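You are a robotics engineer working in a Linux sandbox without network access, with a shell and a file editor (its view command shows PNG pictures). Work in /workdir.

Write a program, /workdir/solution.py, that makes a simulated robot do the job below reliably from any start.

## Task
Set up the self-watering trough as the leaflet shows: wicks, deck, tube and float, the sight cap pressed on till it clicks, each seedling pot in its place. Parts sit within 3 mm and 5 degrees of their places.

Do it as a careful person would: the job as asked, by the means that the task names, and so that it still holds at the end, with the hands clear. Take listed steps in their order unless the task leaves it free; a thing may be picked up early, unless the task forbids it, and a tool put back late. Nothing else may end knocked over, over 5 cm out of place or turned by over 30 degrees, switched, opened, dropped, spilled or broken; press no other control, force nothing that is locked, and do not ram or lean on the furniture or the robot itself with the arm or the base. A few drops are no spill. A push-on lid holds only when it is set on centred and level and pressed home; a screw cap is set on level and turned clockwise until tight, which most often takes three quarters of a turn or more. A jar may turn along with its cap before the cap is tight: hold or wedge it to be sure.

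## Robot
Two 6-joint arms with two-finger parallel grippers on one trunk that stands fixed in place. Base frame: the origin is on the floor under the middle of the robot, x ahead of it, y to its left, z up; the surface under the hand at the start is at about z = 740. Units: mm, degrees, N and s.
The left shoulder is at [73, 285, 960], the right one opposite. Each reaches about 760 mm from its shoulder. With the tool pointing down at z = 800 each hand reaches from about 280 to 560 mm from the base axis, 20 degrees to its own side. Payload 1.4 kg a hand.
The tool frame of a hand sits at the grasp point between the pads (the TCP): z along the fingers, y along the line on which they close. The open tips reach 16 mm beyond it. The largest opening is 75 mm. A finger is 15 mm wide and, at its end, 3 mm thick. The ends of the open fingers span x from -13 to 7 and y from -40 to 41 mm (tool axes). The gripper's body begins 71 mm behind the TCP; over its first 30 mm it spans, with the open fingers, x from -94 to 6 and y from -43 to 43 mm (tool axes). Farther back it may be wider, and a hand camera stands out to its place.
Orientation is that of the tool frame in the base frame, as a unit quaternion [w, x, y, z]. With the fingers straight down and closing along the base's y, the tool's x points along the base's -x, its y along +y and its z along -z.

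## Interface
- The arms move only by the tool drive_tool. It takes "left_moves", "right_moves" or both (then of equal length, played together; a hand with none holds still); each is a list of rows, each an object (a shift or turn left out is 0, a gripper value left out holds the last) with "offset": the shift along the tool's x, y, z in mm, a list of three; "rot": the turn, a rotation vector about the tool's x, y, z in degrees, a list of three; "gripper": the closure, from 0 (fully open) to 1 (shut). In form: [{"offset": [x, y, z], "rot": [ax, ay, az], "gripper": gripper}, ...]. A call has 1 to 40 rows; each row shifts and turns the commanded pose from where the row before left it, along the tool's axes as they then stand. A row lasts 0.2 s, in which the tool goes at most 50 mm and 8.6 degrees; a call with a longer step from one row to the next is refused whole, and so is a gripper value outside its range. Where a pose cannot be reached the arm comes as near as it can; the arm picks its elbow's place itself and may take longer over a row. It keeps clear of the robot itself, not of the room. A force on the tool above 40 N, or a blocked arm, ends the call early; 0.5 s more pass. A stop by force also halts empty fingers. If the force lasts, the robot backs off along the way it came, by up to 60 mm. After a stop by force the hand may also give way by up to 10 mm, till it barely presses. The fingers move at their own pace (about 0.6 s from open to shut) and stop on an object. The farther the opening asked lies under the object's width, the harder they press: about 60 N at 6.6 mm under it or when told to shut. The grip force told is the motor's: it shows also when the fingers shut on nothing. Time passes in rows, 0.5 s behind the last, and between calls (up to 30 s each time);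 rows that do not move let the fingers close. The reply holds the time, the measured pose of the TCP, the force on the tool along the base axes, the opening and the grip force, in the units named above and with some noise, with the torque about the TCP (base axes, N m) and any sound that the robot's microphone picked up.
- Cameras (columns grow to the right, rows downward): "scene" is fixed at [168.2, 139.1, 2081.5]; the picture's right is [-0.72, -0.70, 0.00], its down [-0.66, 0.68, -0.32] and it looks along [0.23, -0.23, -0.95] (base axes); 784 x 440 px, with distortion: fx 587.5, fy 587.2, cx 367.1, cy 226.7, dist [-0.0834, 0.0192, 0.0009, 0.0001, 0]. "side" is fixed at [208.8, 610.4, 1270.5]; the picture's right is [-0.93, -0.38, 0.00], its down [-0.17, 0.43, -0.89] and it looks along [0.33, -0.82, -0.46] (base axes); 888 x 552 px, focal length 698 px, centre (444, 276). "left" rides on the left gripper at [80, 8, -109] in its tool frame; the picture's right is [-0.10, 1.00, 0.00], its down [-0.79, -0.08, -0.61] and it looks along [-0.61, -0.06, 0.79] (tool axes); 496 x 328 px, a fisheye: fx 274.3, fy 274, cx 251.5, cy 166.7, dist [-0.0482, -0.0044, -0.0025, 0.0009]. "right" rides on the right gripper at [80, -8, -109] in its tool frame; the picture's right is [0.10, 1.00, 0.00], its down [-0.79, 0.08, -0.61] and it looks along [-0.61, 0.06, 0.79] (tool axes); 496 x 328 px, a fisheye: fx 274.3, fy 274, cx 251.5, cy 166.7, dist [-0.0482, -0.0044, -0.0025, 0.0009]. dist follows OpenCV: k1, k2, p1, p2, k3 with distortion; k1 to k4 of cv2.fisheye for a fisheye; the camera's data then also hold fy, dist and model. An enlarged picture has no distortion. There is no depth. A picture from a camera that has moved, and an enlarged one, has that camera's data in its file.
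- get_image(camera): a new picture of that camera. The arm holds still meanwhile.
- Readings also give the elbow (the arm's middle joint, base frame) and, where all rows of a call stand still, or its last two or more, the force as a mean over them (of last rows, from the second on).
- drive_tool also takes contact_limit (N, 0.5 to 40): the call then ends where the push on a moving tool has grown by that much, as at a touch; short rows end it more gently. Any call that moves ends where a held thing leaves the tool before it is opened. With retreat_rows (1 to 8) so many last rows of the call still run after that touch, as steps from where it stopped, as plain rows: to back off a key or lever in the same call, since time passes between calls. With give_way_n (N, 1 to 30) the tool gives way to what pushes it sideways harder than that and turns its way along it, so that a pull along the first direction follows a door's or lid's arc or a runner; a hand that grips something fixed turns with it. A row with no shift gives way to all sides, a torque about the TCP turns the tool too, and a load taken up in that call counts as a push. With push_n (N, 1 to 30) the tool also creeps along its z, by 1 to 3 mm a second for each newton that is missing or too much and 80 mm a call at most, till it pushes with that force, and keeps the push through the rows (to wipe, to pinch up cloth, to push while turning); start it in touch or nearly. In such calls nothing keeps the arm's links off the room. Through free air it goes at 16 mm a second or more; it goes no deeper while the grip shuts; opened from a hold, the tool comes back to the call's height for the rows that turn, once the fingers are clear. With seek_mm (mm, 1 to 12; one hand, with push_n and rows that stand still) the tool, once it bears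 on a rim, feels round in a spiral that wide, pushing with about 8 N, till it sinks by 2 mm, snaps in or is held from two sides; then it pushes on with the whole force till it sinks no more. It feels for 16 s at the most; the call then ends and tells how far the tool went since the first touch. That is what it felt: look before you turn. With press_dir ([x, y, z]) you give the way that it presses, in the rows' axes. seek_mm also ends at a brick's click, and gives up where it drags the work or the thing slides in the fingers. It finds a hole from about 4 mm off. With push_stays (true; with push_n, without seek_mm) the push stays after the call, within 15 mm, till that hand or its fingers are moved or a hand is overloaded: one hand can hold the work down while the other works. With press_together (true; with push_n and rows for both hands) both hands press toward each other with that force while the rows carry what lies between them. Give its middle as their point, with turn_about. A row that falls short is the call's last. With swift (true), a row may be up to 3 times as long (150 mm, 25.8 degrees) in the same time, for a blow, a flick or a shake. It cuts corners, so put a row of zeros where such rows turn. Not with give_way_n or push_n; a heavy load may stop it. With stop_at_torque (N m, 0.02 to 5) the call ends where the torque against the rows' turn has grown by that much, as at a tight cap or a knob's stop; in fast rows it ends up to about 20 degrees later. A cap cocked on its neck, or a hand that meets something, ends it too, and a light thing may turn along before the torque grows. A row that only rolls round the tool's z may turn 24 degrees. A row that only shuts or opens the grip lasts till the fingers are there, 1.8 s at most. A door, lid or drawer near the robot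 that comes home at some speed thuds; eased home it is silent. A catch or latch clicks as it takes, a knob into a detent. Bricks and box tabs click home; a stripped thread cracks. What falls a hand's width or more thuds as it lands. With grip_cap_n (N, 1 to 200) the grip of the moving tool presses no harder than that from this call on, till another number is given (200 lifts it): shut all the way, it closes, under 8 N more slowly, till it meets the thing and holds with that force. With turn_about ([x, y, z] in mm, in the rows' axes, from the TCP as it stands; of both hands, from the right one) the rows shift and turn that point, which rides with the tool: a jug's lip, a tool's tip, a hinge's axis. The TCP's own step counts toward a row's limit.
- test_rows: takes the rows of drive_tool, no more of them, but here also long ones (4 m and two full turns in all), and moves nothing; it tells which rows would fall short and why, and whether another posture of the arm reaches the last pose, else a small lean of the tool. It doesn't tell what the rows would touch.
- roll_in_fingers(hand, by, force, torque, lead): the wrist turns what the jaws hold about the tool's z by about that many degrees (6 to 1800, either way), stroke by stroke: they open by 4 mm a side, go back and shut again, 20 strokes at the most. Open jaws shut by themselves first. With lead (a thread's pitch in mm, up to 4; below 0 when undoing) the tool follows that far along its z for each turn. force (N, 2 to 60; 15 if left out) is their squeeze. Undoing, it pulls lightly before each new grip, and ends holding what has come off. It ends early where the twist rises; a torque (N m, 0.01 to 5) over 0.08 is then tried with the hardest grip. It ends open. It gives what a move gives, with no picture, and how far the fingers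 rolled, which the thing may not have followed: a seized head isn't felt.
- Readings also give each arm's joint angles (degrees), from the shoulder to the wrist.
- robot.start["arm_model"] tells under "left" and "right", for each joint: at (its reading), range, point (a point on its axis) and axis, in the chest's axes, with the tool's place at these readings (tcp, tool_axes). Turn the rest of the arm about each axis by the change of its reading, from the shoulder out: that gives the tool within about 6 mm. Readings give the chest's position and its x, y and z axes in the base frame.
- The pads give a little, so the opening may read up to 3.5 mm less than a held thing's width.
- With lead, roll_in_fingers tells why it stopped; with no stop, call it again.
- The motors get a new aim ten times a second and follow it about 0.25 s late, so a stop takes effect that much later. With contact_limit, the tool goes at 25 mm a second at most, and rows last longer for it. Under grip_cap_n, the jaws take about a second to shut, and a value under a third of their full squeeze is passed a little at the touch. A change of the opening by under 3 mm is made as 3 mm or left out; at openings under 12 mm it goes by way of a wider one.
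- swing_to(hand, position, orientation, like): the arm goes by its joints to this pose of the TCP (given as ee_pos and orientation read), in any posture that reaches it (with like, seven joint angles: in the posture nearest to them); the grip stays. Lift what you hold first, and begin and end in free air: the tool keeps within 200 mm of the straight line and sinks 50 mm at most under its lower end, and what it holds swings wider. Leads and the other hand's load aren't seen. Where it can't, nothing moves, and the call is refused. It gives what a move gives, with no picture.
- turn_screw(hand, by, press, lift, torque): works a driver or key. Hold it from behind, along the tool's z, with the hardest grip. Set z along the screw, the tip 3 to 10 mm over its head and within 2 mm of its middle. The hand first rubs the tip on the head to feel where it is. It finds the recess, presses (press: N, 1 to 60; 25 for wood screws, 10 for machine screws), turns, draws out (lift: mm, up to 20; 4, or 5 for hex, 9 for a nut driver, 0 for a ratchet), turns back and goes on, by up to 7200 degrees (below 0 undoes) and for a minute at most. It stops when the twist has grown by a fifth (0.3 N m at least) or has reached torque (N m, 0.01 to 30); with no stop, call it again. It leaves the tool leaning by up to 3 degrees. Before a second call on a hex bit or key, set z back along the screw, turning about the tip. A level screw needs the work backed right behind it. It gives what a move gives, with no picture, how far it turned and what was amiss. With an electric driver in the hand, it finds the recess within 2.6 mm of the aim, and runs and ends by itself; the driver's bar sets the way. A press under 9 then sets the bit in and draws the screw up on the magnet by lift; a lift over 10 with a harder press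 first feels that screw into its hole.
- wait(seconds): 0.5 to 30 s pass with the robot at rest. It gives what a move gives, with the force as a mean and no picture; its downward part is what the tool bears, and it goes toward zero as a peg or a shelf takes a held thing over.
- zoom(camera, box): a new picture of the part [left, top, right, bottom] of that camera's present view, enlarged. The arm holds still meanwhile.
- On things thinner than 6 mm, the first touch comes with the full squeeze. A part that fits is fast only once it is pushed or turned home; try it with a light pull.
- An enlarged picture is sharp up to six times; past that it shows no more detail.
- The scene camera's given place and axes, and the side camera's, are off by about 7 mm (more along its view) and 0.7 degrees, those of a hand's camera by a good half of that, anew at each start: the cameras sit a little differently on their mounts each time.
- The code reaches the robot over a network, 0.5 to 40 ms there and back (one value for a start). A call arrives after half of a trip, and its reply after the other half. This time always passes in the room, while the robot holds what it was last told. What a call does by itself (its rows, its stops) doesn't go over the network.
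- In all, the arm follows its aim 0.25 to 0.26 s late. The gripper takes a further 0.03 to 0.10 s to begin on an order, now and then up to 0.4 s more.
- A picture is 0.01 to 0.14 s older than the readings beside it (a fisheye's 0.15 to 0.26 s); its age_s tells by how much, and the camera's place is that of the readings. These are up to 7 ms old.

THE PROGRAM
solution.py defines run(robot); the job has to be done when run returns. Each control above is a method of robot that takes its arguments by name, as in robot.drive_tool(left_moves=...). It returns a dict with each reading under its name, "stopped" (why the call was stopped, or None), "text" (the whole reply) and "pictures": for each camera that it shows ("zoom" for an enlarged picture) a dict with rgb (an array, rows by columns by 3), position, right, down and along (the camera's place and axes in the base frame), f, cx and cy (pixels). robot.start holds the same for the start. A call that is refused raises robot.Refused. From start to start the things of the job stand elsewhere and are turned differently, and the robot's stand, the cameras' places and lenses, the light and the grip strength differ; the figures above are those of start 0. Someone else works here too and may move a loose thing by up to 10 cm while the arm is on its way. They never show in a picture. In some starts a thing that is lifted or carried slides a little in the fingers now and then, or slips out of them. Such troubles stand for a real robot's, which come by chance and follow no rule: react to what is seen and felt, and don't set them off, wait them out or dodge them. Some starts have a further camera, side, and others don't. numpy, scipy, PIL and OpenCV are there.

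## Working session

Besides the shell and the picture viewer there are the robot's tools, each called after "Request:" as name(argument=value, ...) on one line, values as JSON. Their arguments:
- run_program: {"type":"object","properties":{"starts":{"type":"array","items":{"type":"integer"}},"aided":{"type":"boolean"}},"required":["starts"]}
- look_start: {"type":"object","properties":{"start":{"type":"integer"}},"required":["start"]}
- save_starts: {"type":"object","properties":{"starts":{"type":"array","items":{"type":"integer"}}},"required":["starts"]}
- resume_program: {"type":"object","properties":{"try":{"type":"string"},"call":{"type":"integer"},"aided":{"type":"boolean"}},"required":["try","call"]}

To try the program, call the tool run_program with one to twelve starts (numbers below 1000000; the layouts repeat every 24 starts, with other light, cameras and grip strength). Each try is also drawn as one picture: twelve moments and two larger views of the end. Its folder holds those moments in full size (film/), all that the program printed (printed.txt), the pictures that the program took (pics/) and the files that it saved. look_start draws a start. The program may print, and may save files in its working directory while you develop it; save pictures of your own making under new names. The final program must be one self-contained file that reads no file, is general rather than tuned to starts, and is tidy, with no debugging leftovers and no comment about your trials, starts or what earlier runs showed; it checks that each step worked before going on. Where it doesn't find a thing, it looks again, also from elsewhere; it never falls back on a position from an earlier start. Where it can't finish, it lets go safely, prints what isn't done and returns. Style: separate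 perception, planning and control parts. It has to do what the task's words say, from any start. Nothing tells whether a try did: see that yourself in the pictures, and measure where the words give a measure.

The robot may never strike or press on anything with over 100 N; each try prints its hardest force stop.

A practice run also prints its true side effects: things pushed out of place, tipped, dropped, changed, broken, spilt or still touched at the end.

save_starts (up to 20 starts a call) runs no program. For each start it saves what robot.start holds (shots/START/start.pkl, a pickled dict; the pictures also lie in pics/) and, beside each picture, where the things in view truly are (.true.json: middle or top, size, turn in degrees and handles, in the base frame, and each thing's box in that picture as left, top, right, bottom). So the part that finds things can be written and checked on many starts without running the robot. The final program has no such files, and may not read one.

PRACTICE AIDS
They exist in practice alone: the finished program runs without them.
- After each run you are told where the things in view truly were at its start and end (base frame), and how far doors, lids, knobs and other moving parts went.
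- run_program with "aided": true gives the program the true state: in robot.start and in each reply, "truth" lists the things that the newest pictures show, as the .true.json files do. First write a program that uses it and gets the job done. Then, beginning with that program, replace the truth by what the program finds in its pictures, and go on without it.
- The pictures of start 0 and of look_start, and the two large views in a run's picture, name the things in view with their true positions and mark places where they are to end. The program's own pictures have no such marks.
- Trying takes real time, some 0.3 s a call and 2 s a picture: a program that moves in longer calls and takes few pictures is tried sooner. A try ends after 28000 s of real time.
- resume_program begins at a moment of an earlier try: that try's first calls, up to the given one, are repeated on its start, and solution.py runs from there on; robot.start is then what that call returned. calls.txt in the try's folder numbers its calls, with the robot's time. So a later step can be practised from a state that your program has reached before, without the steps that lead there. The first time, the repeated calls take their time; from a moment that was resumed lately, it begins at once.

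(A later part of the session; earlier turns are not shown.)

```bash
cd /workdir && cat dev/ck.py; cat dev/vm.py | head -40; ls runs | tr '\n' ' '; ls runs/035_start38 | head -50 | tr '\n' ' '
```

```text
from vm import *
import io,zlib
_CLS={c.__name__:c for c in list(globals().values()) if isinstance(c,type)}
class Refused(Exception): pass
class _Un(pickle.Unpickler):
    def persistent_load(s,p):
        if p[0]=='field': return np.frombuffer(p[1],np.uint8).reshape(p[2]).astype(np.float32)
        if p[0]=='refused': return Refused
        if p[0]=='view':
            v=View.__new__(View); v.f,v.centre,v.told,v.size=p[1:]; return v
        if p[0]=='pic': return np.zeros(p[1],np.uint8)
        return {'kind':lambda:KINDS[p[1]],'rob':lambda:None,'cls':lambda:_CLS[p[1]],'none':lambda:None}[p[0]]()
def load(run,n): return _Un(io.BytesIO(zlib.decompress(open(rundir(run)+f'/ck{n}','rb').read()))).load()[0]
if __name__=='__main__':
    job=load(sys.argv[1],sys.argv[2])
    for t in job.bench.things: print(t.kind.name,t.state,t.middle,t.pose[:3,2],round(heading(t.pose[:3,0])),t.sighted,t.refuted)
from lib import *
def stream(p):
    f=open(p,'rb'); L=[]
    while True:
        try: L.append(pickle.load(f))
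        except EOFError: return L
KINDS={k.name:k for k in (TROUGH,LEAFLET,BLOCK,WICK,DECK,TUBE,FLOAT,CAP,*POTS.values())}
def rundir(r): return sorted(glob.glob(f'/workdir/runs/{r}*'))[0]
def getview(run,call):
    d=rundir(run); calls=[int(l.split()[0]) for l in open(d+'/calls.txt') if 'zoom' in l]; files=sorted(glob.glob(d+'/pics/*_zoom.png'),key=lambda f:int(os.path.basename(f).split('_')[0]))
    if os.path.exists(d+'/zooms.txt'): calls=[int(x) for x in open(d+'/zooms.txt')]
    p=files[calls.index(call)-len(calls)][:-4]; j=json.load(open(p+'.json')); j['rgb']=cv2.imread(p+'.png')[:,:,::-1].copy(); return View(j)
def scr(m): return [(hand_shape(round(m['gap']*2)/2) if n=='hand' else KINDS[n].screen,p,g) for n,p,g in m['screens']]
def meas(run): return stream(rundir(run)+'/meas.pkl')
if __name__=='__main__':
    run=sys.argv[1]; M=meas(run); ims=[]
    for c in sys.argv[2:]:
        raw=c.endswith('r'); c=int(c.rstrip('r')); v=getview(run,c); im=draw(v,[],gain=1.4)
        for m in M:
            if m['call']==c and not raw:
                for T,col in((m['T'],(255,120,0)),(m['fit'],(0,255,0))):
                    if T is not None:
                        for p in Samples(v,KINDS[m['kind']].shape,T,scr(m)).pixels: cv2.circle(im,tuple(np.round(p*16).astype(int)),18,col,-1,cv2.LINE_AA,4)
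        cv2.putText(im,str(c),(5,18),0,0.6,(0,255,255),2); ims.append(im)
    grid(ims,min(3,len(ims)))
003_start0 005_start0 006_start0 007_start0 008_start0 008_start1 008_start6 009_start10 009_start11 009_start12 009_start13 009_start14 009_start2 009_start3 009_start4 009_start5 009_start7 009_start8 009_start9 010_start15 010_start16 010_start17 010_start18 010_start19 010_start20 010_start21 010_start22 010_start23 011_start0 011_start3 012_start3 013_start3 013_start5 014_start3 015_start3 016_start3 017_start3 018_start0 018_start3 018_start5 018_start6 019_start3 020_start3 021_start3 022_start3 023_start3 024_start1 024_start10 024_start11 024_start2 024_start4 024_start7 024_start8 024_start9 025_start1 025_start12 025_start13 025_start4 026_start100 026_start101 026_start102 026_start103 026_start104 026_start105 026_start106 026_start107 026_start96 026_start97 026_start98 026_start99 027_start14 027_start15 027_start16 027_start17 027_start18 027_start19 027_start20 027_start21 028_start21 029_start17 029_start22 029_start23 029_start24 029_start27 029_start29 029_start30 029_start34 030_start48 030_start49 030_start50 030_start51 031_start48 031_start49 031_start50 031_start51 032_start48 033_start50 034_start25 034_start26 034_start28 034_start31 034_start32 034_start33 034_start35 034_start36 034_start37 034_start38 034_start39 034_start45 035_start37 035_start38 035_start40 035_start42 035_start43 035_start45 calls.txt ck10 ck111 ck119 ck136 ck149 ck159 ck17 ck181 ck191 ck204 ck214 ck221 ck229 ck253 ck265 ck283 ck294 ck303 ck31 ck315 ck318 ck328 ck344 ck355 ck386 ck407 ck418 ck441 ck45 ck56 ck70 ck80 ck93 drive.pkl film film.png meas.pkl out.txt pics printed.txt solution.py zooms.txt 
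```

```bash
cd /workdir && ls shots | tr '\n' ' '; ls shots/21 shots/21/pics; python3 - <<'EOF'
import json,glob
for s in (21,14,13,19):
    f=glob.glob(f'/workdir/shots/{s}/pics/*scene.true.json')[0]
    j=json.load(open(f)); 
    L=j if isinstance(j,list) else j.get('things',j)
    print(s,[t for t in L if 'trough' in str(t)[:80]][:1])
EOF
cat dev/lib.py
```

```text
0 1 10 1000 1001 1002 1003 11 12 13 14 15 16 17 18 19 2 20 21 22 23 24 25 26 27 28 29 3 30 31 4 5 50006 50007 50008 50009 6 7 777777 777778 777779 777780 8 9 shots/21:
pics
start.pkl

shots/21/pics:
000_left.json
000_left.png
000_left.true.json
000_right.json
000_right.png
000_right.true.json
000_scene.json
000_scene.png
000_scene.true.json
000_side.json
000_side.png
000_side.true.json
21 [{'name': 'watering trough', 'centre': [588.0, -140.0, 771.0], 'size': [270.0, 80.0, 62.0], 'yaw': -90.0, 'tilt': 0, 'foot_top_z': [740.0, 802.0], 'box': [299, 141, 419, 216]}]
14 [{'name': 'watering trough', 'centre': [568.0, -158.0, 771.0], 'size': [270.0, 80.0, 62.0], 'yaw': -94.0, 'tilt': 0, 'foot_top_z': [740.0, 802.0], 'box': [294, 145, 441, 204]}]
13 [{'name': 'watering trough', 'centre': [559.0, -11.0, 771.0], 'size': [270.0, 80.0, 62.0], 'yaw': -119.0, 'tilt': 0, 'foot_top_z': [740.0, 802.0], 'box': [327, 251, 471, 355]}]
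19 [{'name': 'watering trough', 'centre': [675.0, -133.0, 771.0], 'size': [270.0, 80.0, 62.0], 'yaw': 97.0, 'tilt': 0, 'foot_top_z': [740.0, 802.0], 'box': [310, 124, 426, 178]}]
import glob,os,sys,pickle,json
_src=''.join(open(f).read() for f in sorted(glob.glob('/workdir/src/*.py')))
open('/tmp/whole.py','w').write(_src)
exec(compile(_src,'/tmp/whole.py','exec'))
np.set_printoptions(precision=2,suppress=True,linewidth=200)
def draw(view,items,scale=1,screens=(),gain=1.0):
    im=np.clip(view.rgb[:,:,::-1]*float(gain),0,255).astype(np.uint8)
    im=cv2.resize(im,None,fx=scale,fy=scale,interpolation=cv2.INTER_CUBIC)
    for shape,T,col in items:
        s=Samples(view,shape,T,screens)
        for p in s.pixels: cv2.circle(im,tuple(np.round(((p+0.5)*scale-0.5)*16).astype(int)),12,col,-1,cv2.LINE_AA,4)
    return im
def grid(ims,n,out='/workdir/v/a.png'):
    h=max(i.shape[0] for i in ims); w=max(i.shape[1] for i in ims)
    ims=[cv2.copyMakeBorder(i,0,h-i.shape[0],0,w-i.shape[1],0) for i in ims]
    while len(ims)%n: ims.append(np.zeros((h,w,3),np.uint8))
    cv2.imwrite(out,np.vstack([np.hstack(ims[i:i+n]) for i in range(0,len(ims),n)]))
def q2R(q): return Rotation.from_quat([q[1],q[2],q[3],q[0]]).as_matrix()
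def adj(T):
    R,t=T[:3,:3],T[:3,3]; K=np.array([[0,-t[2],t[1]],[t[2],0,-t[0]],[-t[1],t[0],0]])
    return np.block([[R,K@R],[np.zeros((3,3)),R]])
```

```bash
cd /workdir/dev && cat > t43.py <<'EOF'
from ck import *
def truth(s):
    j=json.load(open(f'/workdir/shots/{s%24}/pics/000_scene.true.json')); L=j if isinstance(j,list) else j.get('things',j)
    return [t for t in L if 'trough' in t['name']][0]
for d in sorted(glob.glob('/workdir/runs/03[045]_*')+glob.glob('/workdir/runs/029_*')):
    cks=sorted(int(os.path.basename(f)[2:]) for f in glob.glob(d+'/ck*'))
    if len(cks)<8: continue
    run=os.path.basename(d); s=int(run.split('start')[1]); t=truth(s)
    try: job=load(run,cks[-2])
    except Exception as e: print(run,e); continue
    tr=job.bench.trough
    out=f"{run:12s} trough err {(tr.pose[:2,3]-t['centre'][:2]).round()} {wrap(heading(tr.pose[:3,0])-t['yaw']):4.1f}"
    for h in job.hands:
        T=h.tool.told; q=h.arm.solve(frame(tool_rotation(0,25),(480,np.sign(h.arm.base[1])*150,800)))[0]
        A,B=h.arm.pose(q),h.arm.pose(q+h.tool.state[:6])
        out+=f" | {h.side[0]} {h.tool.state[:6].round(1)} d {(B-A)[:3,3].round()} r {(A[:3,:3]@twist_between(A,B)[3:]/DEG).round(1)}" if h.registered else ' | -'
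    print(out)
EOF
python3 t43.py
```

```text
029_start17  trough err [10. -4.] -0.2 | l [-0.3  0.  -0.3 -2.7 -0.4 -1. ] d [12. -6.  4.] r [-1.2 -2.8  0.8] | r [-0.5 -0.4  0.2 -2.6  0.3  1.3] d [11.  0.  5.] r [ 1.3 -2.7 -1.8]
029_start22  trough err [ 5. -1.] -0.5 | - | r [-1.2 -0.3  0.3 -1.6 -1.8  0.2] d [ 6. -2.  2.] r [ 2.2 -0.9 -0.7]
029_start23  trough err [-4.  1.] -0.4 | l [ 0.9 -0.1  0.7  0.9  1.1 -0.2] d [-7.  6. -4.] r [-0.5  1.8  0.7] | r [-0.2 -0.2  0.4  1.  -0.2  3. ] d [-5. -1. -1.] r [ 1.   1.2 -2.9]
029_start24  trough err [-6.  1.]  0.4 | - | r [-0.5  0.   0.2  1.3 -1.2 -1.2] d [-6. -4. -2.] r [0.  1.7 1. ]
029_start27  trough err [  1. -14.] -1.4 | l [-0.9 -0.2  0.2 -3.5  1.1 -3.2] d [  9. -17.   4.] r [-3.6 -2.8  1.5] | r [-1.1  0.1 -0.3  0.8  1.5 -1. ] d [  3. -14.   0.] r [-1.9  0.1 -0.8]
029_start29  trough err [0. 9.]  1.8 | l [ 0.6  0.1  0.1  1.5 -1.5 -1.4] d [-4. 10. -3.] r [1.4 1.1 2.5] | r [ 1.6 -0.3  0.1 -1.6  1.4 -1.8] d [3. 9. 4.] r [-1.3 -2.1  2.7]
029_start30  trough err [1. 6.]  0.6 | l [ 0.7 -0.4  0.6 -0.3  0.4 -0.9] d [-0.  4.  0.] r [-0.7  0.1  1.3] | -
029_start34  trough err [-5.  4.]  0.1 | l [ 1.4  0.2 -0.   2.   2.1  0.8] d [-7.  8. -4.] r [-0.8  2.7 -0.1] | r [ 0.2  0.1  0.   0.2 -1.6 -4.6] d [-3.  2. -1.] r [-0.7  0.8  5.1]
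030_start48  trough err [-5. -5.] -0.3 | - | r [-0.9  0.4 -0.1  1.1 -0.9 -1.1] d [-3. -6. -3.] r [-0.1  1.5  0.4]
030_start49  trough err [-0. -3.] -0.7 | l [-1.  -0.4  0.6 -1.  -1.5 -1.9] d [-0. -5.  1.] r [ 0.2 -1.2  1.3] | r [-0.5  0.2 -0.3  0.7 -0.2 -0.2] d [ 0. -4. -0.] r [-0.1  0.5 -0.3]
030_start50  trough err [ -7. -12.] -0.4 | l [-1.2 -0.3  0.6 -1.4  0.1  1.6] d [-1. -8.  0.] r [ 0.3 -0.9 -2.6] | r [-0.9  0.3 -0.3  2.6  0.3 -2.3] d [ -7. -13.  -4.] r [-2.1  2.4  1.1]
030_start51  trough err [-2. -5.] -0.8 | - | r [-0.1  0.4 -0.7  0.8  1.9 -1.7] d [ 2. -7. -0.] r [-2.5 -0.1  0.7]
034_start25  trough err [-0. -4.] -0.5 | l [-1.1 -0.2  0.2 -0.9 -1.5 -1.9] d [ 2. -6.  2.] r [ 0.1 -1.4  1.2] | r [-0.7  0.3 -0.6  1.2  0.  -0.4] d [ 0. -6. -0.] r [-0.5  0.8 -0.3]
034_start26  trough err [ -9. -15.] -0.8 | l [-1.4 -0.4  0.5 -1.3  0.3  1.5] d [ -1. -11.   2.] r [-0.  -1.  -2.8] | r [-1.2  0.1  0.1  2.7  0.5 -2.3] d [ -8. -16.  -4.] r [-2.3  2.6  0.7]
034_start28  trough err [10. 22.]  2.7 | l [ 3.3  0.6 -0.5  2.4  1.6  4.2] d [-2. 26. -5.] r [ 1.1  3.  -1.2] | r [ 2.9 -0.5 -0.3 -4.8  0.5 -1.8] d [14. 27. 11.] r [ 0.9 -5.4  4.3]
034_start31  trough err [-40.   7.] -4.7 | - | r [-0.6  0.1 -0.2  2.2 -0.8 -0.9] d [-7. -6. -2.] r [-0.4  2.3  0.6]
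034_start32  trough err [ -8. -11.] -1.1 | l [-1.1 -0.3  0.7 -0.3 -0.5  0.1] d [-5. -6. -1.] r [ 0.5 -0.1 -1. ] | r [-1.3  0.3  0.1  2.7 -0.5 -1.3] d [ -9. -14.  -5.] r [-1.2  3.1  0.1]
034_start33  trough err [12. 12.]  2.2 | l [ 2.4  0.4  0.3  2.1 -0.3  0.2] d [-5. 22. -6.] r [1.3 2.5 2.3] | r [ 2.6 -0.  -0.7 -3.8  0.6 -5.8] d [12. 21.  8.] r [-1.4 -4.5  7.5]
034_start35  trough err [15. 13.]  1.5 | l [ 2.2  0.3 -0.2  1.4  0.7 -1.1] d [ 0. 15. -2.] r [-0.6  1.5  3. ] | r [ 2.  -0.8  0.6 -3.9  1.2 -2.3] d [ 9. 15.  8.] r [-0.5 -4.2  3.5]
034_start36  trough err [-1.  1.]  0.9 | - | r [ 0.6 -0.4  0.4 -0.3  0.9 -3.2] d [-1. -1.  2.] r [-2.  -0.6  3.1]
034_start38  trough err [24. 17.]  0.1 | l [ 1.9  1.1 -1.2  2.3 -2.9  1.4] d [ 3. 25. -4.] r [3.9 1.1 1.7] | r [ 1.2 -0.3 -0.5 -5.3 -0.2  2.6] d [20. 21. 12.] r [ 3.7 -5.6 -1. ]
034_start39  trough err [ -1. -10.] -1.6 | l [-1.3 -0.5  0.4 -2.  -0.9 -1.4] d [  4. -11.   4.] r [-0.7 -2.2  0.3] | r [-0.7  0.6 -0.7  2.6  1.5 -1. ] d [ -4. -13.  -3.] r [-2.6  1.7 -0.3]
034_start45  trough err [-30.   9.] 12.3 | l [ 0.5  0.4  0.1  2.4 -0.5  1.5] d [-9. 10. -6.] r [ 2.1  2.6 -0.7] | r [-0.7 -0.1  0.5  0.6 -2.9 -3.3] d [-6. -2. -2.] r [0.8 1.7 3.4]
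035_start37  trough err [  4. -12.] -1.2 | l [-1.2 -0.7  0.7 -3.5  0.1 -1.4] d [  7. -15.   6.] r [-2.  -3.2  0. ] | r [-2.8  0.3 -0.4  1.3 -2.7  1.7] d [  1. -13.  -2.] r [ 2.6  2.  -3.3]
035_start38  trough err [17. -1.]  1.5 | l [ 0.1  1.3 -1.2  1.5 -3.9  0.3] d [ 2. 13. -4.] r [4.1 0.1 1.3] | r [-1.  -0.4 -0.6 -5.1 -0.4  2.6] d [26.  4. 12.] r [ 3.6 -5.5 -3.1]
035_start40  trough err [ 0. 12.]  1.1 | l [ 1.8  0.8 -0.2  3.8 -1.7 -1. ] d [-10.  23.  -8.] r [2.6 3.5 3.3] | r [ 0.6 -0.4  0.2 -0.4 -1.3  3.2] d [-2. 11.  2.] r [ 2.6 -0.1 -1.8]
035_start42  trough err [14.  5.]  1.0 | l [ 1.2  0.4  0.  -0.5  0.6 -2.3] d [ 3.  5. -2.] r [-1.5  0.1  3. ] | r [ 1.1  0.  -0.3 -2.7  1.5  0.2] d [10.  9.  4.] r [-0.1 -3.2  0.2]
035_start43  trough err [16. 17.]  2.3 | l [ 1.3  2.  -2.8  2.9 -2.2  2.1] d [ 5. 17. -4.] r [3.5 1.4 0.3] | r [ 0.6 -0.2 -0.4 -3.9 -2.8 -3.5] d [13. 16.  7.] r [ 2.5 -3.4  4.9]
035_start45  trough err [-5.  4.]  0.5 | l [ 0.5  0.6 -0.3  2.4 -0.4  1.6] d [-8.  9. -5.] r [ 2.   2.4 -0.8] | r [-0.6 -0.  -0.   0.7 -3.2 -3.1] d [-4.  1. -1.] r [1.3 1.6 3.5]
```

```bash
cd /workdir/dev && cat > t44.py <<'EOF'
from ck import *
def truth(s):
    j=json.load(open(f'/workdir/shots/{s%24}/pics/000_scene.true.json')); L=j if isinstance(j,list) else j.get('things',j)
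    return [t for t in L if 'trough' in t['name']][0]
OUT={}
for d in sorted(glob.glob('/workdir/runs/03[045]_*')+glob.glob('/workdir/runs/029_*')):
    cks=sorted(int(os.path.basename(f)[2:]) for f in glob.glob(d+'/ck*'))
    if len(cks)<8: continue
    run=os.path.basename(d); s=int(run.split('start')[1]); t=truth(s)
    if run in ('034_start45','034_start31','034_start38'): continue
    job=load(run,cks[-2]); TR=flat_pose(*t['centre'][:2],740,t['yaw'])
    if not os.path.exists(d+'/zooms.txt'): continue
    calls=[int(x) for x in open(d+'/zooms.txt')]; files=sorted(glob.glob(d+'/pics/*_zoom.json'),key=lambda f:int(os.path.basename(f).split('_')[0]))
    if len(files)!=len(calls): print(run,len(files),len(calls))
    log={}
    for l in open(d+'/out.txt'):
        m=re.match(r'\s+m(\d+) c(\d+) (\S+)/(\w+) True n(\d+) found (\S+)',l)
        if m: log[int(m[1])]=(m[3],m[4],int(m[5]),float(m[6]))
    rows=[]
    for i,m in enumerate(meas(run),1):
        if i not in log: continue
        k,st,n,found=log[i]
        if not ((k=='trough') or (k=='deck' and st=='seated')) or n<100 or found<0.75: continue
        try: j=json.load(open(files[calls.index(m['call'])-len(calls)]))
        except Exception: continue
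        camtold=camera_pose(j)
        true_cam=(TR if k=='trough' else shifted(TR,50*UP))@inv(m['fit'])
        # which hand: by its mount
        errs=[np.linalg.norm(twist_between(m['tool']@h.camera.local,m['cam'])[:3])+100*np.linalg.norm(twist_between(m['tool']@h.camera.local,m['cam'])[3:]) for h in job.hands]
        h=job.hands[int(np.argmin(errs))]
        told=camtold@inv(h.camera.mount); true=true_cam@inv(h.camera.local)
        rows.append(dict(side=h.side,told=told,true=true,q=h.arm.solve(told)[0],kind=k,call=m['call'],n=n,dist=np.linalg.norm(m['fit'][:3,3])))
    OUT[run]=(rows,{h.side:(h.arm.base,h.arm.sign) for h in job.hands})
    for side in ('left','right'):
        R=[r for r in rows if r['side']==side]
        if R:
            D=np.array([np.r_[(r['true']-r['told'])[:3,3],r['told'][:3,:3]@twist_between(r['told'],r['true'])[3:]/DEG] for r in R])
            print(f"{run:12s} {side[0]} n{len(R):3d} mean {D.mean(0).round(1)} sd {D.std(0).round(1)}")
pickle.dump(OUT,open('/workdir/cache/truetool.pkl','wb'))
EOF
python3 t44.py
```

```text
029_start17  l n  1 mean [-10.2  -8.5   3.9  -1.2  -3.1   2.4] sd [0. 0. 0. 0. 0. 0.]
029_start17  r n 20 mean [-2.3  2.5  2.4  1.  -2.3 -0.9] sd [1.2 1.3 1.6 0.5 0.4 0.3]
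029_start22  r n 18 mean [-0.5 -0.   0.2  1.7 -1.3 -0.7] sd [1.1 1.  1.7 0.2 0.4 0.5]
029_start23  l n  1 mean [-0.5  7.  -9.1  0.3  1.8  0.4] sd [0. 0. 0. 0. 0. 0.]
029_start23  r n 19 mean [-2.5 -1.6 -2.4  0.7  1.5 -2.3] sd [1.  1.4 1.  0.4 0.5 0.2]
029_start24  r n 17 mean [-0.7 -2.8 -2.8  0.6  1.4  0.8] sd [0.9 1.9 1.4 0.3 0.2 0.2]
029_start27  l n  1 mean [-7.9 -5.3  3.5 -3.9 -0.2  2.2] sd [0. 0. 0. 0. 0. 0.]
029_start27  r n 18 mean [-1.5 -0.5 -0.7 -1.9 -0.   0.8] sd [1.2 1.4 0.8 0.2 0.3 0.3]
029_start29  l n  3 mean [ 1.   4.7 -3.9  1.5  0.8  0.6] sd [0.5 0.9 0.7 0.1 0.2 0.1]
029_start29  r n 16 mean [-0.5  2.2  1.4 -1.3 -2.4  1.4] sd [1.1 1.1 1.7 0.3 0.2 0.3]
029_start30  l n 16 mean [-2.   0.5 -1.1 -0.9 -0.3  0.2] sd [1.1 1.2 0.6 0.1 0.2 0.4]
029_start34  l n  1 mean [-0.4  8.1 -7.7  0.7  2.6 -0.5] sd [0. 0. 0. 0. 0. 0.]
029_start34  r n 25 mean [-0.4 -3.6 -2.9 -1.5 -0.6  4.6] sd [1.1 1.  1.2 0.6 0.6 0.4]
030_start48  r n 15 mean [-1.  -2.1 -2.7  0.6  1.3  0.7] sd [1.1 1.8 1.  0.3 0.2 0.2]
030_start49  l n  3 mean [-3.6 -2.4 -1.4  0.9 -0.7  1.6] sd [1.9 0.4 1.4 0.5 0.1 0.4]
030_start49  r n 13 mean [-0.4 -1.5 -0.5 -0.3  0.4  0.1] sd [0.8 1.5 0.9 0.2 0.1 0.2]
030_start50  l n  1 mean [-3.  -1.1 -0.5  0.1 -1.4 -1.7] sd [0. 0. 0. 0. 0. 0.]
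030_start50  r n 16 mean [-1.9 -1.1 -4.8 -1.8  2.3  1.7] sd [0.8 1.9 1.2 0.5 0.3 0.2]
030_start51  r n  9 mean [-0.7 -1.1 -0.6 -2.1  0.   0.6] sd [0.4 1.  0.6 0.2 0.2 0.3]
034_start25  l n  1 mean [-5.8 -2.6 -0.8  0.  -0.7  1.7] sd [0. 0. 0. 0. 0. 0.]
034_start25  r n 12 mean [-1.3 -2.4 -0.3 -0.4  0.4  0.1] sd [0.6 1.2 1.  0.2 0.1 0.1]
034_start26  l n  1 mean [-3.5 -0.3  0.6 -0.2 -1.8 -1.8] sd [0. 0. 0. 0. 0. 0.]
034_start26  r n 13 mean [-1.5 -1.3 -5.4 -2.   2.2  1.8] sd [0.7 1.5 1.1 0.3 0.2 0.2]
034_start28  l n  9 mean [-0.7  8.5 -6.3  2.   1.9 -4.2] sd [1.4 0.7 1.  0.3 0.7 0.1]
034_start28  r n 12 mean [-4.   8.2  9.   0.9 -5.5  1.5] sd [2.1 2.2 3.8 0.6 0.3 0.3]
034_start32  l n  7 mean [-2.5  2.2 -2.7  0.5 -0.4 -0.4] sd [1.  1.3 0.8 0.1 0.1 0.2]
034_start32  r n 15 mean [ -1.7  -5.  -11.5  -1.8   2.6   0.8] sd [1.8 2.  1.9 0.3 0.2 0.2]
034_start33  l n  3 mean [  0.1  12.5 -11.1   2.4   1.4   0.2] sd [0.7 0.9 2.2 0.1 0.6 0.2]
034_start33  r n 18 mean [-0.9  3.4  1.6 -0.9 -4.6  5.8] sd [1.3 3.4 3.3 1.2 0.4 0.3]
034_start35  l n  1 mean [-3.9  8.9 -7.8 -0.   1.8  0.5] sd [0. 0. 0. 0. 0. 0.]
034_start35  r n 11 mean [-2.7  2.1  3.9 -0.9 -4.8  2.6] sd [1.  2.2 1.5 0.5 0.2 0.2]
034_start36  r n  9 mean [ 1.5 -1.8 -0.1 -1.7 -1.2  2.3] sd [1.1 1.1 0.7 0.2 0.6 0.3]
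034_start39  l n  4 mean [ 0.4 -5.7  5.8 -1.5 -0.5  1.4] sd [2.8 0.9 0.8 0.3 0.5 0.3]
034_start39  r n  8 mean [-0.7 -5.  -4.4 -2.6  2.1  0.8] sd [0.6 0.9 1.  0.2 0.2 0.2]
035_start37  l n  9 mean [-3.4 -4.1  4.9 -2.5 -2.9  1.2] sd [1.1 1.3 2.3 0.2 0.1 0.2]
035_start37  r n 11 mean [-2.  -4.6 -4.5  1.4  2.5 -1.9] sd [1.3 2.8 1.6 0.4 0.4 0.5]
035_start38  l n  1 mean [-25.6  12.9 -10.8   4.5  -6.2   1.3] sd [0. 0. 0. 0. 0. 0.]
035_start38  r n 20 mean [-6.9  5.   7.9  2.5 -5.7 -2.3] sd [1.8 2.7 4.  1.  0.5 0.3]
035_start40  r n 16 mean [-2.6 -0.7  0.5  2.  -0.3 -3.3] sd [1.6 1.2 0.8 0.5 0.4 0.7]
035_start42  l n  1 mean [-7.1  3.3 -7.1 -1.   1.9  1.1] sd [0. 0. 0. 0. 0. 0.]
035_start42  r n 17 mean [-3.4  0.1  4.  -1.5 -2.9 -0.6] sd [0.8 1.1 1.6 0.3 0.3 0.3]
035_start43  l n  2 mean [ -7.2   3.1 -12.5   4.4  -0.9  -0.5] sd [3.9 0.1 0.2 0.2 1.2 0.3]
035_start43  r n 15 mean [-6.5 -1.3  9.7  0.7 -4.3  2.8] sd [2.  2.6 1.7 0.4 0.9 0.5]
035_start45  l n  1 mean [ 1.7  9.5 -8.4  2.5  0.7 -1.4] sd [0. 0. 0. 0. 0. 0.]
035_start45  r n 18 mean [-0.5 -2.9 -3.2  0.9  1.1  3. ] sd [1.1 2.3 1.9 1.  0.8 0.3]
```

```bash
cd /workdir/dev && cat > t45.py <<'EOF'
from ck import *
OUT=pickle.load(open('/workdir/cache/truetool.pkl','rb'))
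job=load('035_start38',441); arms={h.side:h.arm for h in job.hands}
W=np.r_[1,1,1,[1/(0.3*DEG)]*3]
def design(arm,r,model):
    J=arm.jacobian(r['q']); R=r['told'][:3,:3]
    tool=np.vstack([np.eye(3),np.zeros((3,3))]); world=np.vstack([R.T,np.zeros((3,3))])
    if model=='J': return J
    if model=='J+tool': return np.c_[J,tool]
    if model=='J+world': return np.c_[J,world]
    if model=='twist': return np.diag(np.r_[1,1,1,DEG,DEG,DEG])
    if model=='Jrot+world': K=J.copy(); K[:3]=0; return np.c_[K,world]
    if model=='Jrot+tool': K=J.copy(); K[:3]=0; return np.c_[K,tool]
res={}
for run,(rows,base) in OUT.items():
    for side in ('left','right'):
        R=[r for r in rows if r['side']==side]
        if len(R)<7: continue
        arm=arms[side]; arm.base=base[side][0]
        line=f"{run:12s} {side[0]} n{len(R):2d}"
        for model in ('J','J+tool','J+world','twist','Jrot+world'):
            A=np.vstack([design(arm,r,model)*W[:,None] for r in R]); b=np.concatenate([twist_between(r['told'],r['true'])*W for r in R])
            x=np.linalg.solve(A.T@A+np.eye(A.shape[1])*np.r_[[1/9]*6,[1/200]*3][:A.shape[1]],A.T@b); e=np.sqrt(np.mean((A@x-b)**2))
            res.setdefault(model,[]).append(e); line+=f" {e:.2f}"
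            if model in('J',): keep=x
            if model=='J+tool': k2=x
        print(line,keep.round(1),k2.round(1))
print({k:np.mean(v).round(2) for k,v in res.items()})
EOF
python3 t45.py
```

```text
029_start17  r n20 1.82 1.22 0.89 1.64 1.11 [ 0.4 -2.8  5.1 -4.3  0.5  1.2] [ 0.6 -1.4  2.4 -3.3  0.5  1.4  6.3 -2.1 -2. ]
029_start22  r n18 0.92 0.85 0.66 1.54 1.00 [-0.6 -1.4  2.3 -2.3 -1.5  0.4] [-0.6 -1.2  1.9 -2.2 -1.5  0.4  1.5  0.1  0.2]
029_start23  r n19 0.80 0.78 0.69 1.19 0.87 [-0.3  0.8 -1.2  1.6 -0.2  2.3] [-0.3  1.  -1.2  1.5 -0.1  2.4 -0.4 -0.6 -1.5]
029_start24  r n17 1.08 0.97 0.77 1.41 1.10 [-0.6  1.1 -1.6  1.6 -1.2 -1.1] [-0.5  0.5 -0.1  0.8 -1.2 -1.1 -2.7 -0.8 -0.6]
029_start27  r n18 0.95 0.85 0.85 1.22 0.90 [ 0.6  0.1 -0.2  0.6  1.8 -0.7] [ 0.4 -0.1 -0.   0.6  1.7 -1.  -0.5  2.5  1.3]
029_start29  r n16 1.11 1.08 0.86 1.85 1.02 [ 1.  -1.6  2.6 -2.6  1.9 -1. ] [ 0.9 -1.9  2.7 -2.5  1.9 -1.   0.   0.8  2. ]
029_start30  l n16 0.94 0.88 0.87 0.94 0.93 [ 0.2 -1.2  2.7 -1.7  0.7 -0.5] [ 0.3 -0.3  1.5 -1.6  0.7 -0.5  0.3  0.1 -4. ]
029_start34  r n25 0.90 0.87 0.88 0.99 0.96 [-0.3 -0.1  0.8 -0.4 -1.2 -5.1] [-0.   0.1  0.6 -0.4 -1.  -4.9  0.3 -2.2 -0.8]
030_start48  r n15 0.97 0.76 0.80 1.27 1.03 [-0.5  1.  -1.4  1.5 -1.2 -1. ] [-0.2  0.1 -0.   1.2 -1.  -0.6 -2.3 -3.2  2.6]
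030_start49  r n13 0.83 0.68 0.76 0.85 0.85 [-0.1  0.4 -0.6  0.7  0.1 -0.3] [ 0.2 -0.4  0.5  0.4  0.2  0.1 -2.1 -3.3  1.6]
030_start50  r n16 1.15 0.90 0.78 2.08 1.06 [ 0.2  2.7 -4.6  4.4  0.5 -2. ] [ 0.1  1.8 -2.5  3.3  0.5 -2.  -4.1  0.5 -0.1]
030_start51  r n 9 0.76 0.54 0.59 0.66 0.63 [ 0.6  0.3 -0.5  0.7  1.9 -0.6] [-0.3  0.7 -0.8  0.7  1.7 -1.5  0.3  8.  -1.9]
034_start25  r n12 0.71 0.69 0.67 0.72 0.77 [-0.1  0.  -0.   0.5  0.2 -0.3] [-0.7  0.1 -0.   0.4  0.  -0.8  0.   5.1 -0.8]
034_start26  r n13 1.06 0.87 0.66 1.15 0.86 [ 0.2  2.9 -4.9  4.4  0.6 -2.1] [ 0.2  1.8 -2.3  3.1  0.6 -2.2 -4.6  1.  -0.2]
034_start28  l n 9 1.16 1.10 1.16 1.39 1.18 [ 0.9  1.5 -2.   2.7  1.8  4.7] [ 1.4  0.5 -0.1  1.9  2.1  5.2 -1.7 -5.5  1.1]
034_start28  r n12 3.12 2.17 0.76 2.85 2.03 [ 1.4 -4.7  7.1 -7.1  1.1 -0.5] [ 1.  -2.7  3.5 -6.3  1.  -1.  12.8  1.1 -4.1]
034_start32  l n 7 0.86 0.73 0.72 0.93 0.84 [-0.1 -1.1  2.9 -1.9 -0.3  0.6] [-0.4 -1.9  2.9 -1.1 -0.5  0.4  3.4  3.1  6.1]
034_start32  r n15 1.22 0.95 0.83 1.34 1.38 [-0.3  2.1 -2.6  3.2 -0.2 -1.4] [-0.9  1.3 -1.2  2.8 -0.5 -1.8 -2.8  5.3  2.1]
034_start33  r n18 2.19 1.94 0.91 2.59 2.07 [ 1.3 -3.5  5.4 -6.   1.  -4.8] [ 2.  -2.4  3.4 -5.1  1.1 -4.2  6.  -5.6  0.2]
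034_start35  r n11 1.99 1.31 0.77 1.52 1.21 [ 0.9 -6.3 11.  -8.9  1.3 -2. ] [ 1.2 -3.4  3.9 -5.   1.4 -1.7 13.3 -3.3  4.7]
034_start36  r n 9 0.79 0.68 0.71 1.01 0.78 [ 0.4 -0.1  0.2 -0.3  1.3 -2.6] [ 0.3  0.3 -0.5 -0.1  1.3 -2.7  1.7  1.  -1.4]
034_start39  r n 8 0.84 0.61 0.57 0.66 0.70 [ 0.   2.9 -4.9  4.8  1.3 -1.4] [-0.7  0.9 -1.   3.   1.  -2.1 -6.8  7.   1.6]
035_start37  l n 9 2.13 1.10 0.61 1.21 1.18 [-0.4 -4.2  7.3 -6.3  0.  -1.8] [ 0.1 -1.2  1.7 -4.3  0.2 -1.4 11.9 -4.9 -4.6]
035_start37  r n11 1.23 1.12 1.19 1.69 1.56 [-1.1  0.7 -0.6  1.3 -1.9  1.8] [-1.5  1.  -0.9  1.4 -2.1  1.4 -0.1  4.2 -0.9]
035_start38  r n20 4.19 3.11 1.13 4.23 2.20 [  0.5  -7.3  12.3 -10.    0.1   3.2] [ 0.9 -6.3  6.5 -5.9  0.1  3.4 16.6 -2.7 13.1]
035_start40  r n16 0.96 0.80 0.78 1.26 0.96 [-0.6 -1.3  2.1 -1.5 -0.9  3.3] [-0.6 -1.8  2.2 -1.1 -0.9  3.3  0.7  0.1  4.1]
035_start42  r n17 1.28 0.85 0.69 1.51 0.99 [ 0.5 -4.8  8.5 -6.6  1.7  0.4] [ 0.5 -3.9  5.7 -4.8  1.7  0.4  6.5 -0.6  3.1]
035_start43  r n15 3.69 2.33 1.19 2.67 1.72 [-0.3 -6.  10.5 -7.9 -1.9 -2.6] [-1.1 -2.8  4.1 -5.4 -2.3 -3.3 13.1  8.  -6.4]
035_start45  r n18 0.83 0.78 0.81 2.49 1.35 [-1.   0.4 -0.3  0.6 -3.  -3.2] [-0.9  0.1 -0.   0.6 -2.9 -3.1 -0.3 -0.9  1.8]
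{'J': np.float64(1.4), 'J+tool': np.float64(1.09), 'J+world': np.float64(0.81), 'twist': np.float64(1.55), 'Jrot+world': np.float64(1.15)}
```

```bash
cd /workdir/dev && cat > t46.py <<'EOF'
exec(open('t45.py').read().split('res={}')[0])
X=[]
for run,(rows,base) in OUT.items():
    s=int(run.split('start')[1]); st=pickle.load(open(f'/workdir/shots/{s%24}/start.pkl','rb'))
    for side in ('left','right'):
        R=[r for r in rows if r['side']==side]
        if len(R)<7: continue
        arm=arms[side]; arm.base=base[side][0]
        A=np.vstack([design(arm,r,'J+world')*W[:,None] for r in R]); b=np.concatenate([twist_between(r['told'],r['true'])*W for r in R])
        x=np.linalg.solve(A.T@A+np.diag(1/np.r_[1,1,1,3,3,3,30,30,30]**2),A.T@b)
        q0=arm.angles(st[side+'_joint angles']); T0=arm.pose(q0); d0=T0[:3,:3]@(arm.jacobian(q0)@x[:6])[:3]
        print(f"{run:12s} {side[0]}",x[:6].round(1),x[6:].round(1),'at start',(d0+x[6:]).round(1),q0.round()); X.append(np.r_[x,d0+x[6:]])
X=np.array(X); print(X.mean(0),X.std(0))
EOF
python3 t46.py
```

```text
029_start17  r [ 0.4  0.1 -0.  -2.5  0.5  1.3] [-10.6  -4.2   0.8] at start [ -1.8 -10.   -0.7] [-40.   4.  93.  82.   1. -40.]
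029_start22  r [-0.5 -0.4  1.  -2.2 -1.5  0.5] [-4.5 -1.9  1.9] at start [ 0.7  0.5 -2. ] [-3.  4. 92. 84. -0. -3.]
029_start23  r [ 0.3 -0.4  0.5  1.2  0.1  2.9] [ 5.  -4.7 -2.1] at start [-2.1 -2.1 -1.6] [  5.  -2. 103.  79.  -0.   4.]
029_start24  r [-0.8 -1.   1.6  0.7 -1.3 -1.3] [ 6.7  2.9 -3. ] at start [-2.7  4.8 -4.1] [-19.  11.  86.  83.   0. -19.]
029_start27  r [ 0.3 -0.2 -0.5  1.1  1.7 -1.1] [-0.2  3.1 -3.8] at start [-2.4 -1.7 -0.6] [  7.   1. 105.  74.  -0.   7.]
029_start29  r [-0.2 -0.   0.2 -1.9  1.6 -2.1] [-9.9  6.8  1.5] at start [-1.8  0.8 -0.8] [ 9.  4. 94. 82. -0.  9.]
029_start30  l [ 0.2  0.4  0.6 -1.3  0.7 -0.5] [-4.   1.1  4.1] at start [-1.  -0.1 -0.2] [  9.  -7. 112.  74.   0.   9.]
029_start34  r [ 0.1  0.1  0.4 -0.3 -1.  -4.8] [ 0.4 -3.1  0.1] at start [ 2.5 -4.5 -2.7] [-47.   4.  95.  80.   1. -46.]
030_start48  r [-0.9 -0.5  1.   0.7 -1.3 -1.3] [ 4.6  4.1 -1.4] at start [-2.5  4.8 -2.7] [-19.  11.  86.  83.   0. -19.]
030_start49  r [-0.6  0.2  0.2  0.1 -0.  -0.7] [-0.2  4.5  2.3] at start [-2.4  1.5  0.6] [-18.  11.  94.  75.   0. -18.]
030_start50  r [-0.2 -0.2 -0.5  3.4  0.4 -2.4] [ 8.3  5.7 -5.7] at start [-2.1 10.9 -0.8] [-44.   4. 102.  74.   1. -44.]
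030_start51  r [-0.1  0.5 -0.5  0.6  1.8 -1.3] [-1.5  5.7  1.7] at start [-1.  -0.8  1.8] [  7.   1. 105.  74.  -0.   7.]
034_start25  r [-0.2 -0.5  0.5  0.6  0.2 -0.3] [ 1.5  0.9 -2.4] at start [-3.3  0.6 -1.1] [-18.  11.  94.  75.   0. -18.]
034_start26  r [-0.2 -0.1  0.2  2.5  0.4 -2.5] [ 8.2  5.7 -1.8] at start [-1.6 10.3 -0.9] [-44.   4. 102.  74.   1. -44.]
034_start28  l [ 0.6  0.4 -0.3  2.3  1.7  4.4] [ 4.4  0.4 -1.7] at start [-3.3  5.9 -0.2] [-30.  14.  90.  76.   0. -30.]
034_start28  r [ 0.3 -0.3 -0.3 -5.   0.7 -1.6] [-24.5   0.2   0. ] at start [ -7.4 -15.3   0. ] [-38.   4. 102.  74.   1. -38.]
034_start32  l [-0.8 -0.5  0.3  0.1 -0.8  0.1] [ 1.1  7.7 -6.2] at start [-2.1  7.8 -5.1] [-44.  16.  87.  76.  -0. -44.]
034_start32  r [-0.7  0.5 -0.2  2.7 -0.4 -1.7] [ 4.8  5.2 -1.9] at start [-4.5 -0.2 -1.3] [12.  8. 90. 82. -0. 12.]
034_start33  r [ 0.4  0.7 -0.2 -4.7  0.8 -5.8] [-20.2   2.7   5.1] at start [-0.2  3.2 -1.3] [15. 12. 92. 76.  0. 15.]
034_start35  r [ 0.7 -0.3  0.3 -4.5  1.2 -2.2] [-20.5  -1.6   1.9] at start [ -9.1 -17.    0.8] [-49.   3.  94.  82.   1. -48.]
034_start36  r [-0.3 -0.1  0.2 -0.3  1.1 -3.2] [-1.9  5.2  0.4] at start [-0.8 -1.5 -0.5] [ 10.   5. 101.  74.  -0.  10.]
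034_start39  r [-0.1  0.3 -0.3  2.9  1.3 -1.5] [ 8.1  3.9 -0.7] at start [-2.5  7.4  1.7] [-44.   4. 102.  74.   1. -44.]
035_start37  l [-0.4  0.2 -0.  -4.  -0.  -1.8] [-14.9   8.1   2.1] at start [-2.1 -4.1 -1.7] [-33.  19.  84.  78.  -0. -33.]
035_start37  r [-1.4  0.8  0.1  0.5 -2.   1.6] [-1.2  2.5  4.1] at start [-2.9  2.1  0.7] [15. 12. 92. 75. -0. 16.]
035_start38  r [-0.4  0.1 -0.6 -5.6 -0.2  2.3] [-31.9  -0.8   1.8] at start [-6.6 -5.5 -0.9] [-13.  -5. 111.  75.  -0. -13.]
035_start40  r [-0.8 -0.8  0.6 -0.6 -0.9  3.1] [-3.5  0.5 -3. ] at start [-3.5  2.  -2.1] [13.  9. 91. 80. -0. 13.]
035_start42  r [ 0.5 -0.8  1.1 -3.4  1.7  0.4] [-13.5   0.3  -0.3] at start [-6.3 -5.8 -2.6] [-28.  14.  91.  76.  -0. -28.]
035_start43  r [-1.6  0.8 -0.8 -4.3 -2.6 -3.6] [-26.6   6.4   4. ] at start [-5.   1.6 -0.6] [-5. 13. 91. 76. -0. -5.]
035_start45  r [-0.8 -0.1  0.2  0.6 -2.9 -3. ] [ 1.9 -1.  -1.7] at start [-1.9  1.4 -1.4] [  7.   2. 104.  74.   0.   7.]
[-0.25 -0.04  0.16 -0.71  0.03 -0.91 -4.65  2.28 -0.14 -2.74 -0.1  -1.04] [ 0.57  0.47  0.55  2.56  1.29  2.29 11.06  3.51  2.82  2.35  6.38  1.5 ]
```

```bash
cd /workdir/dev && cat > t47.py <<'EOF'
exec(open('t45.py').read().split('res={}')[0])
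from scipy.optimize import minimize
DATA=[]; seen=set()
for run,(rows,base) in OUT.items():
    s=int(run.split('start')[1])
    for side in ('left','right'):
        R=[r for r in rows if r['side']==side]
        if len(R)<3 or (s%24,side) in seen: continue
        seen.add((s%24,side))
        arm=arms[side]; arm.base=base[side][0]
        A=np.vstack([design(arm,r,'J+world')*W[:,None] for r in R]); b=np.concatenate([twist_between(r['told'],r['true'])*W for r in R])
        k=np.sqrt(min(1,6/len(R)))
        DATA.append((run,side,base[side][0],A*k,b*k))
def prior(side,base,p):
    arm=arms[side]; arm.base=base; sg=np.sign(base[1])
    q=np.array([p[0],p[1],p[2],180-p[1]-p[2]-p[3],0,p[0]+p[4]]); T=arm.pose(q)
    J=T[:3,:3]@arm.jacobian(q)[:3]
    L=np.eye(9); L[6:,:6]=-J
    return L@np.diag(np.exp(p[5:14])**2)@L.T,T
def nll(p):
    t=0
    for run,side,base,A,b in DATA:
        C=A@prior(side,base,p)[0]@A.T+np.eye(len(b)); r=b-A[:,6:]@p[14:17]
        t+=np.linalg.slogdet(C)[1]+r@np.linalg.solve(C,r)
    return t
p=np.r_[0,5,95,0,0,np.log([.6,.6,.6,2.5,2,2.5,3,3,3]),0,0,0]
print(nll(p)); r=minimize(nll,p,method='Powell',options=dict(maxfev=3000)); p=r.x
print(r.fun,p[:5],np.exp(p[5:14]),p[14:]); print(prior('right',DATA[0][2],p)[1], DATA[0][1:3])
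for run,side,base,A,b in DATA:
    P=prior(side,base,p)[0]; x=P@A.T@np.linalg.solve(A@P@A.T+np.eye(len(b)),b-A[:,6:]@p[14:17]); print(run,side,x.round(1),np.sqrt(np.mean((A@x+A[:,6:]@p[14:17]-b)**2)).round(2))
EOF
OMP_NUM_THREADS=1 python3 t47.py
```

```text
1879.4387278193688
1770.9744341410892 [ 3.51 47.83 78.79 -0.33 19.58] [0.51 0.09 0.62 2.64 1.22 2.38 1.47 1.61 0.9 ] [-2.54 -0.05 -1.02]
[[  -0.94    0.34   -0.01  464.4 ]
 [   0.34    0.94   -0.   -257.77]
 [   0.01   -0.     -1.    799.16]
 [   0.      0.      0.      1.  ]] ('right', array([  60. , -299.9,  960. ]))
029_start17 right [ 0.2  0.   0.2 -2.6  0.4  1.1 -8.4 -2.2  2.1] 0.5
029_start22 right [-0.4 -0.   0.6 -2.1 -1.4  0.5 -3.3 -2.   3.7] 0.4
029_start23 right [ 0.1 -0.   0.1  1.1 -0.   2.7  5.9 -2.9  0.2] 0.4
029_start24 right [-0.6 -0.   0.4  1.  -1.2 -1.2  6.8  1.2  0.4] 0.51
029_start27 right [ 0.2 -0.  -0.5  1.   1.6 -1.2  1.7  3.9 -1.6] 0.5
029_start29 left [ 0.1 -0.   0.   1.6 -0.8 -0.3  6.9 -1.7 -1.6] 0.47
029_start29 right [-0.1 -0.   0.1 -1.9  1.6 -2.1 -7.2  6.3  2.4] 0.53
029_start30 left [ 0.1  0.   0.6 -0.9  0.6 -0.6 -0.4  2.1  2.5] 0.54
029_start34 right [-0.   0.   0.4 -0.1 -1.1 -4.9  2.9 -1.8  0.3] 0.44
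030_start49 left [-0.4 -0.  -0.2 -0.3 -1.7 -1.4 -2.5 -1.2 -0.7] 1.33
030_start49 right [-0.5  0.   0.3  0.2  0.  -0.6  3.   3.5  1.7] 0.53
030_start50 right [-0.1 -0.  -0.5  3.2  0.4 -2.2 10.4  4.6 -3.2] 0.49
034_start28 left [ 0.3  0.   0.2  2.1  1.6  4.2  9.2  1.4 -1.1] 0.96
034_start28 right [  0.2  -0.   -0.4  -5.2   0.7  -1.7 -23.    0.7   2.7] 0.55
034_start32 left [-0.3 -0.   0.4 -0.4 -0.5  0.4  1.2  3.8 -0.1] 0.78
034_start32 right [-0.3  0.   0.1  2.9 -0.2 -1.4 10.1  2.6 -3. ] 0.57
034_start33 left [-0.4 -0.   1.4  1.4 -0.8  0.1 12.   5.5  2.1] 1.18
034_start33 right [  0.4   0.    0.2  -4.5   0.8  -5.7 -15.7   2.8   3.6] 0.55
034_start35 right [  0.5  -0.   -0.2  -4.3   1.2  -2.4 -19.1   0.2   3.4] 0.58
034_start36 right [-0.3 -0.   0.2 -0.3  1.1 -3.2  0.3  5.5  1.7] 0.59
034_start39 left [ 0.7 -0.  -1.5 -0.   0.3 -1.1 -6.3 -6.  -3. ] 1.39
034_start39 right [-0.1 -0.  -0.2  3.   1.2 -1.6 11.1  4.4 -1.6] 0.52
035_start37 left [  0.1  -0.    0.2  -3.8   0.2  -1.4 -13.8   3.5   2.5] 0.55
035_start37 right [-0.9  0.   0.3  1.1 -1.8  2.   5.2 -0.  -0.2] 0.93
035_start38 right [ -0.2  -0.   -0.6  -5.6  -0.2   2.4 -28.7  -2.    2.1] 0.62
035_start40 right [-0.8 -0.   0.  -0.7 -0.9  3.1 -3.2  0.2  0.9] 0.52
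035_start42 right [  0.3  -0.    0.1  -3.1   1.6   0.3 -12.8   2.    2.5] 0.44
035_start43 right [ -1.    0.   -0.2  -4.2  -2.2  -3.2 -21.1   2.    1.7] 0.82
035_start45 right [-0.6 -0.   0.1  0.6 -2.8 -2.9  4.6 -2.1 -0.5] 0.48
```

```bash
cd /workdir/dev && sed -e 's/len(R)<3 or/side=="right" or len(R)<1 or/' -e "s/prior('right',DATA/prior('left',DATA/" t47.py > t48.py && OMP_NUM_THREADS=1 python3 t48.py
```

```text
1029.1244354372236
835.6083439891815 [-34.84 -25.42  70.34 -13.76 148.85] [0.39 0.13 1.22 2.08 1.99 2.01 3.93 1.83 0.  ] [-3.54  2.46 -2.31]
[[   0.85    0.5    -0.2    80.86]
 [   0.52   -0.84    0.14  334.55]
 [  -0.1    -0.22   -0.97 1176.64]
 [   0.      0.      0.      1.  ]] ('left', array([ 60. , 300.1, 960. ]))
029_start17 left [ -0.6  -0.   -0.7  -2.4  -2.3  -2.2 -15.6  -1.8  -1.5] 0.2
029_start23 left [ 0.3  0.   0.9  0.7  0.7 -0.7  6.7 -0.4  1.3] 0.2
029_start27 left [-0.3  0.1  0.1 -2.9  0.3 -3.4 -7.   4.5  1.8] 0.5
029_start29 left [ 0.3 -0.  -0.4  2.  -0.8 -0.   6.7 -5.8 -2.5] 0.46
029_start30 left [-0.1 -0.1  0.2 -0.5  0.5 -0.7  0.7  0.9  1. ] 0.57
029_start34 left [ 0.4 -0.   0.5  1.9  1.3  0.3 10.7 -0.9  0.5] 0.16
030_start49 left [-0.2 -0.1 -0.8  0.4 -1.6 -1.2 -2.8 -5.4 -2.7] 1.35
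030_start50 left [-0.4  0.1 -0.3 -0.6 -0.2  1.6 -0.5  1.1  0.1] 0.42
034_start28 left [ 0.1  0.1  0.3  2.   1.5  4.  11.   0.6  0.7] 0.97
034_start32 left [-0.3 -0.   0.3 -0.4 -0.5  0.5  1.6  1.3  0.5] 0.77
034_start33 left [ 0.6 -0.1  1.4  1.3 -0.2  0.9  5.5 -2.5  1.4] 0.99
034_start35 left [ 0.4  0.   1.2  0.1  0.9 -0.8  3.2  1.9  2.3] 0.14
034_start39 left [ 0.  -0.1 -2.1  0.8 -0.1 -1.7 -1.4 -3.6 -4.1] 1.32
035_start37 left [ -0.4  -0.   -0.2  -3.6  -0.   -1.9 -10.9   5.6   1.8] 0.53
035_start38 left [ -0.1   0.1   3.3  -5.1  -7.    2.5 -40.8  -1.2   4.4] 0.45
035_start42 left [ 0.1  0.   1.1 -0.5  0.5 -2.2 -0.8  1.3  2.1] 0.16
035_start43 left [-0.4  0.1  0.3  1.5 -2.7  3.1 -2.1 -7.3 -1.9] 2.5
035_start45 left [ 0.3 -0.   0.3  1.7 -0.   2.2  7.4 -2.3 -0.3] 0.12
```

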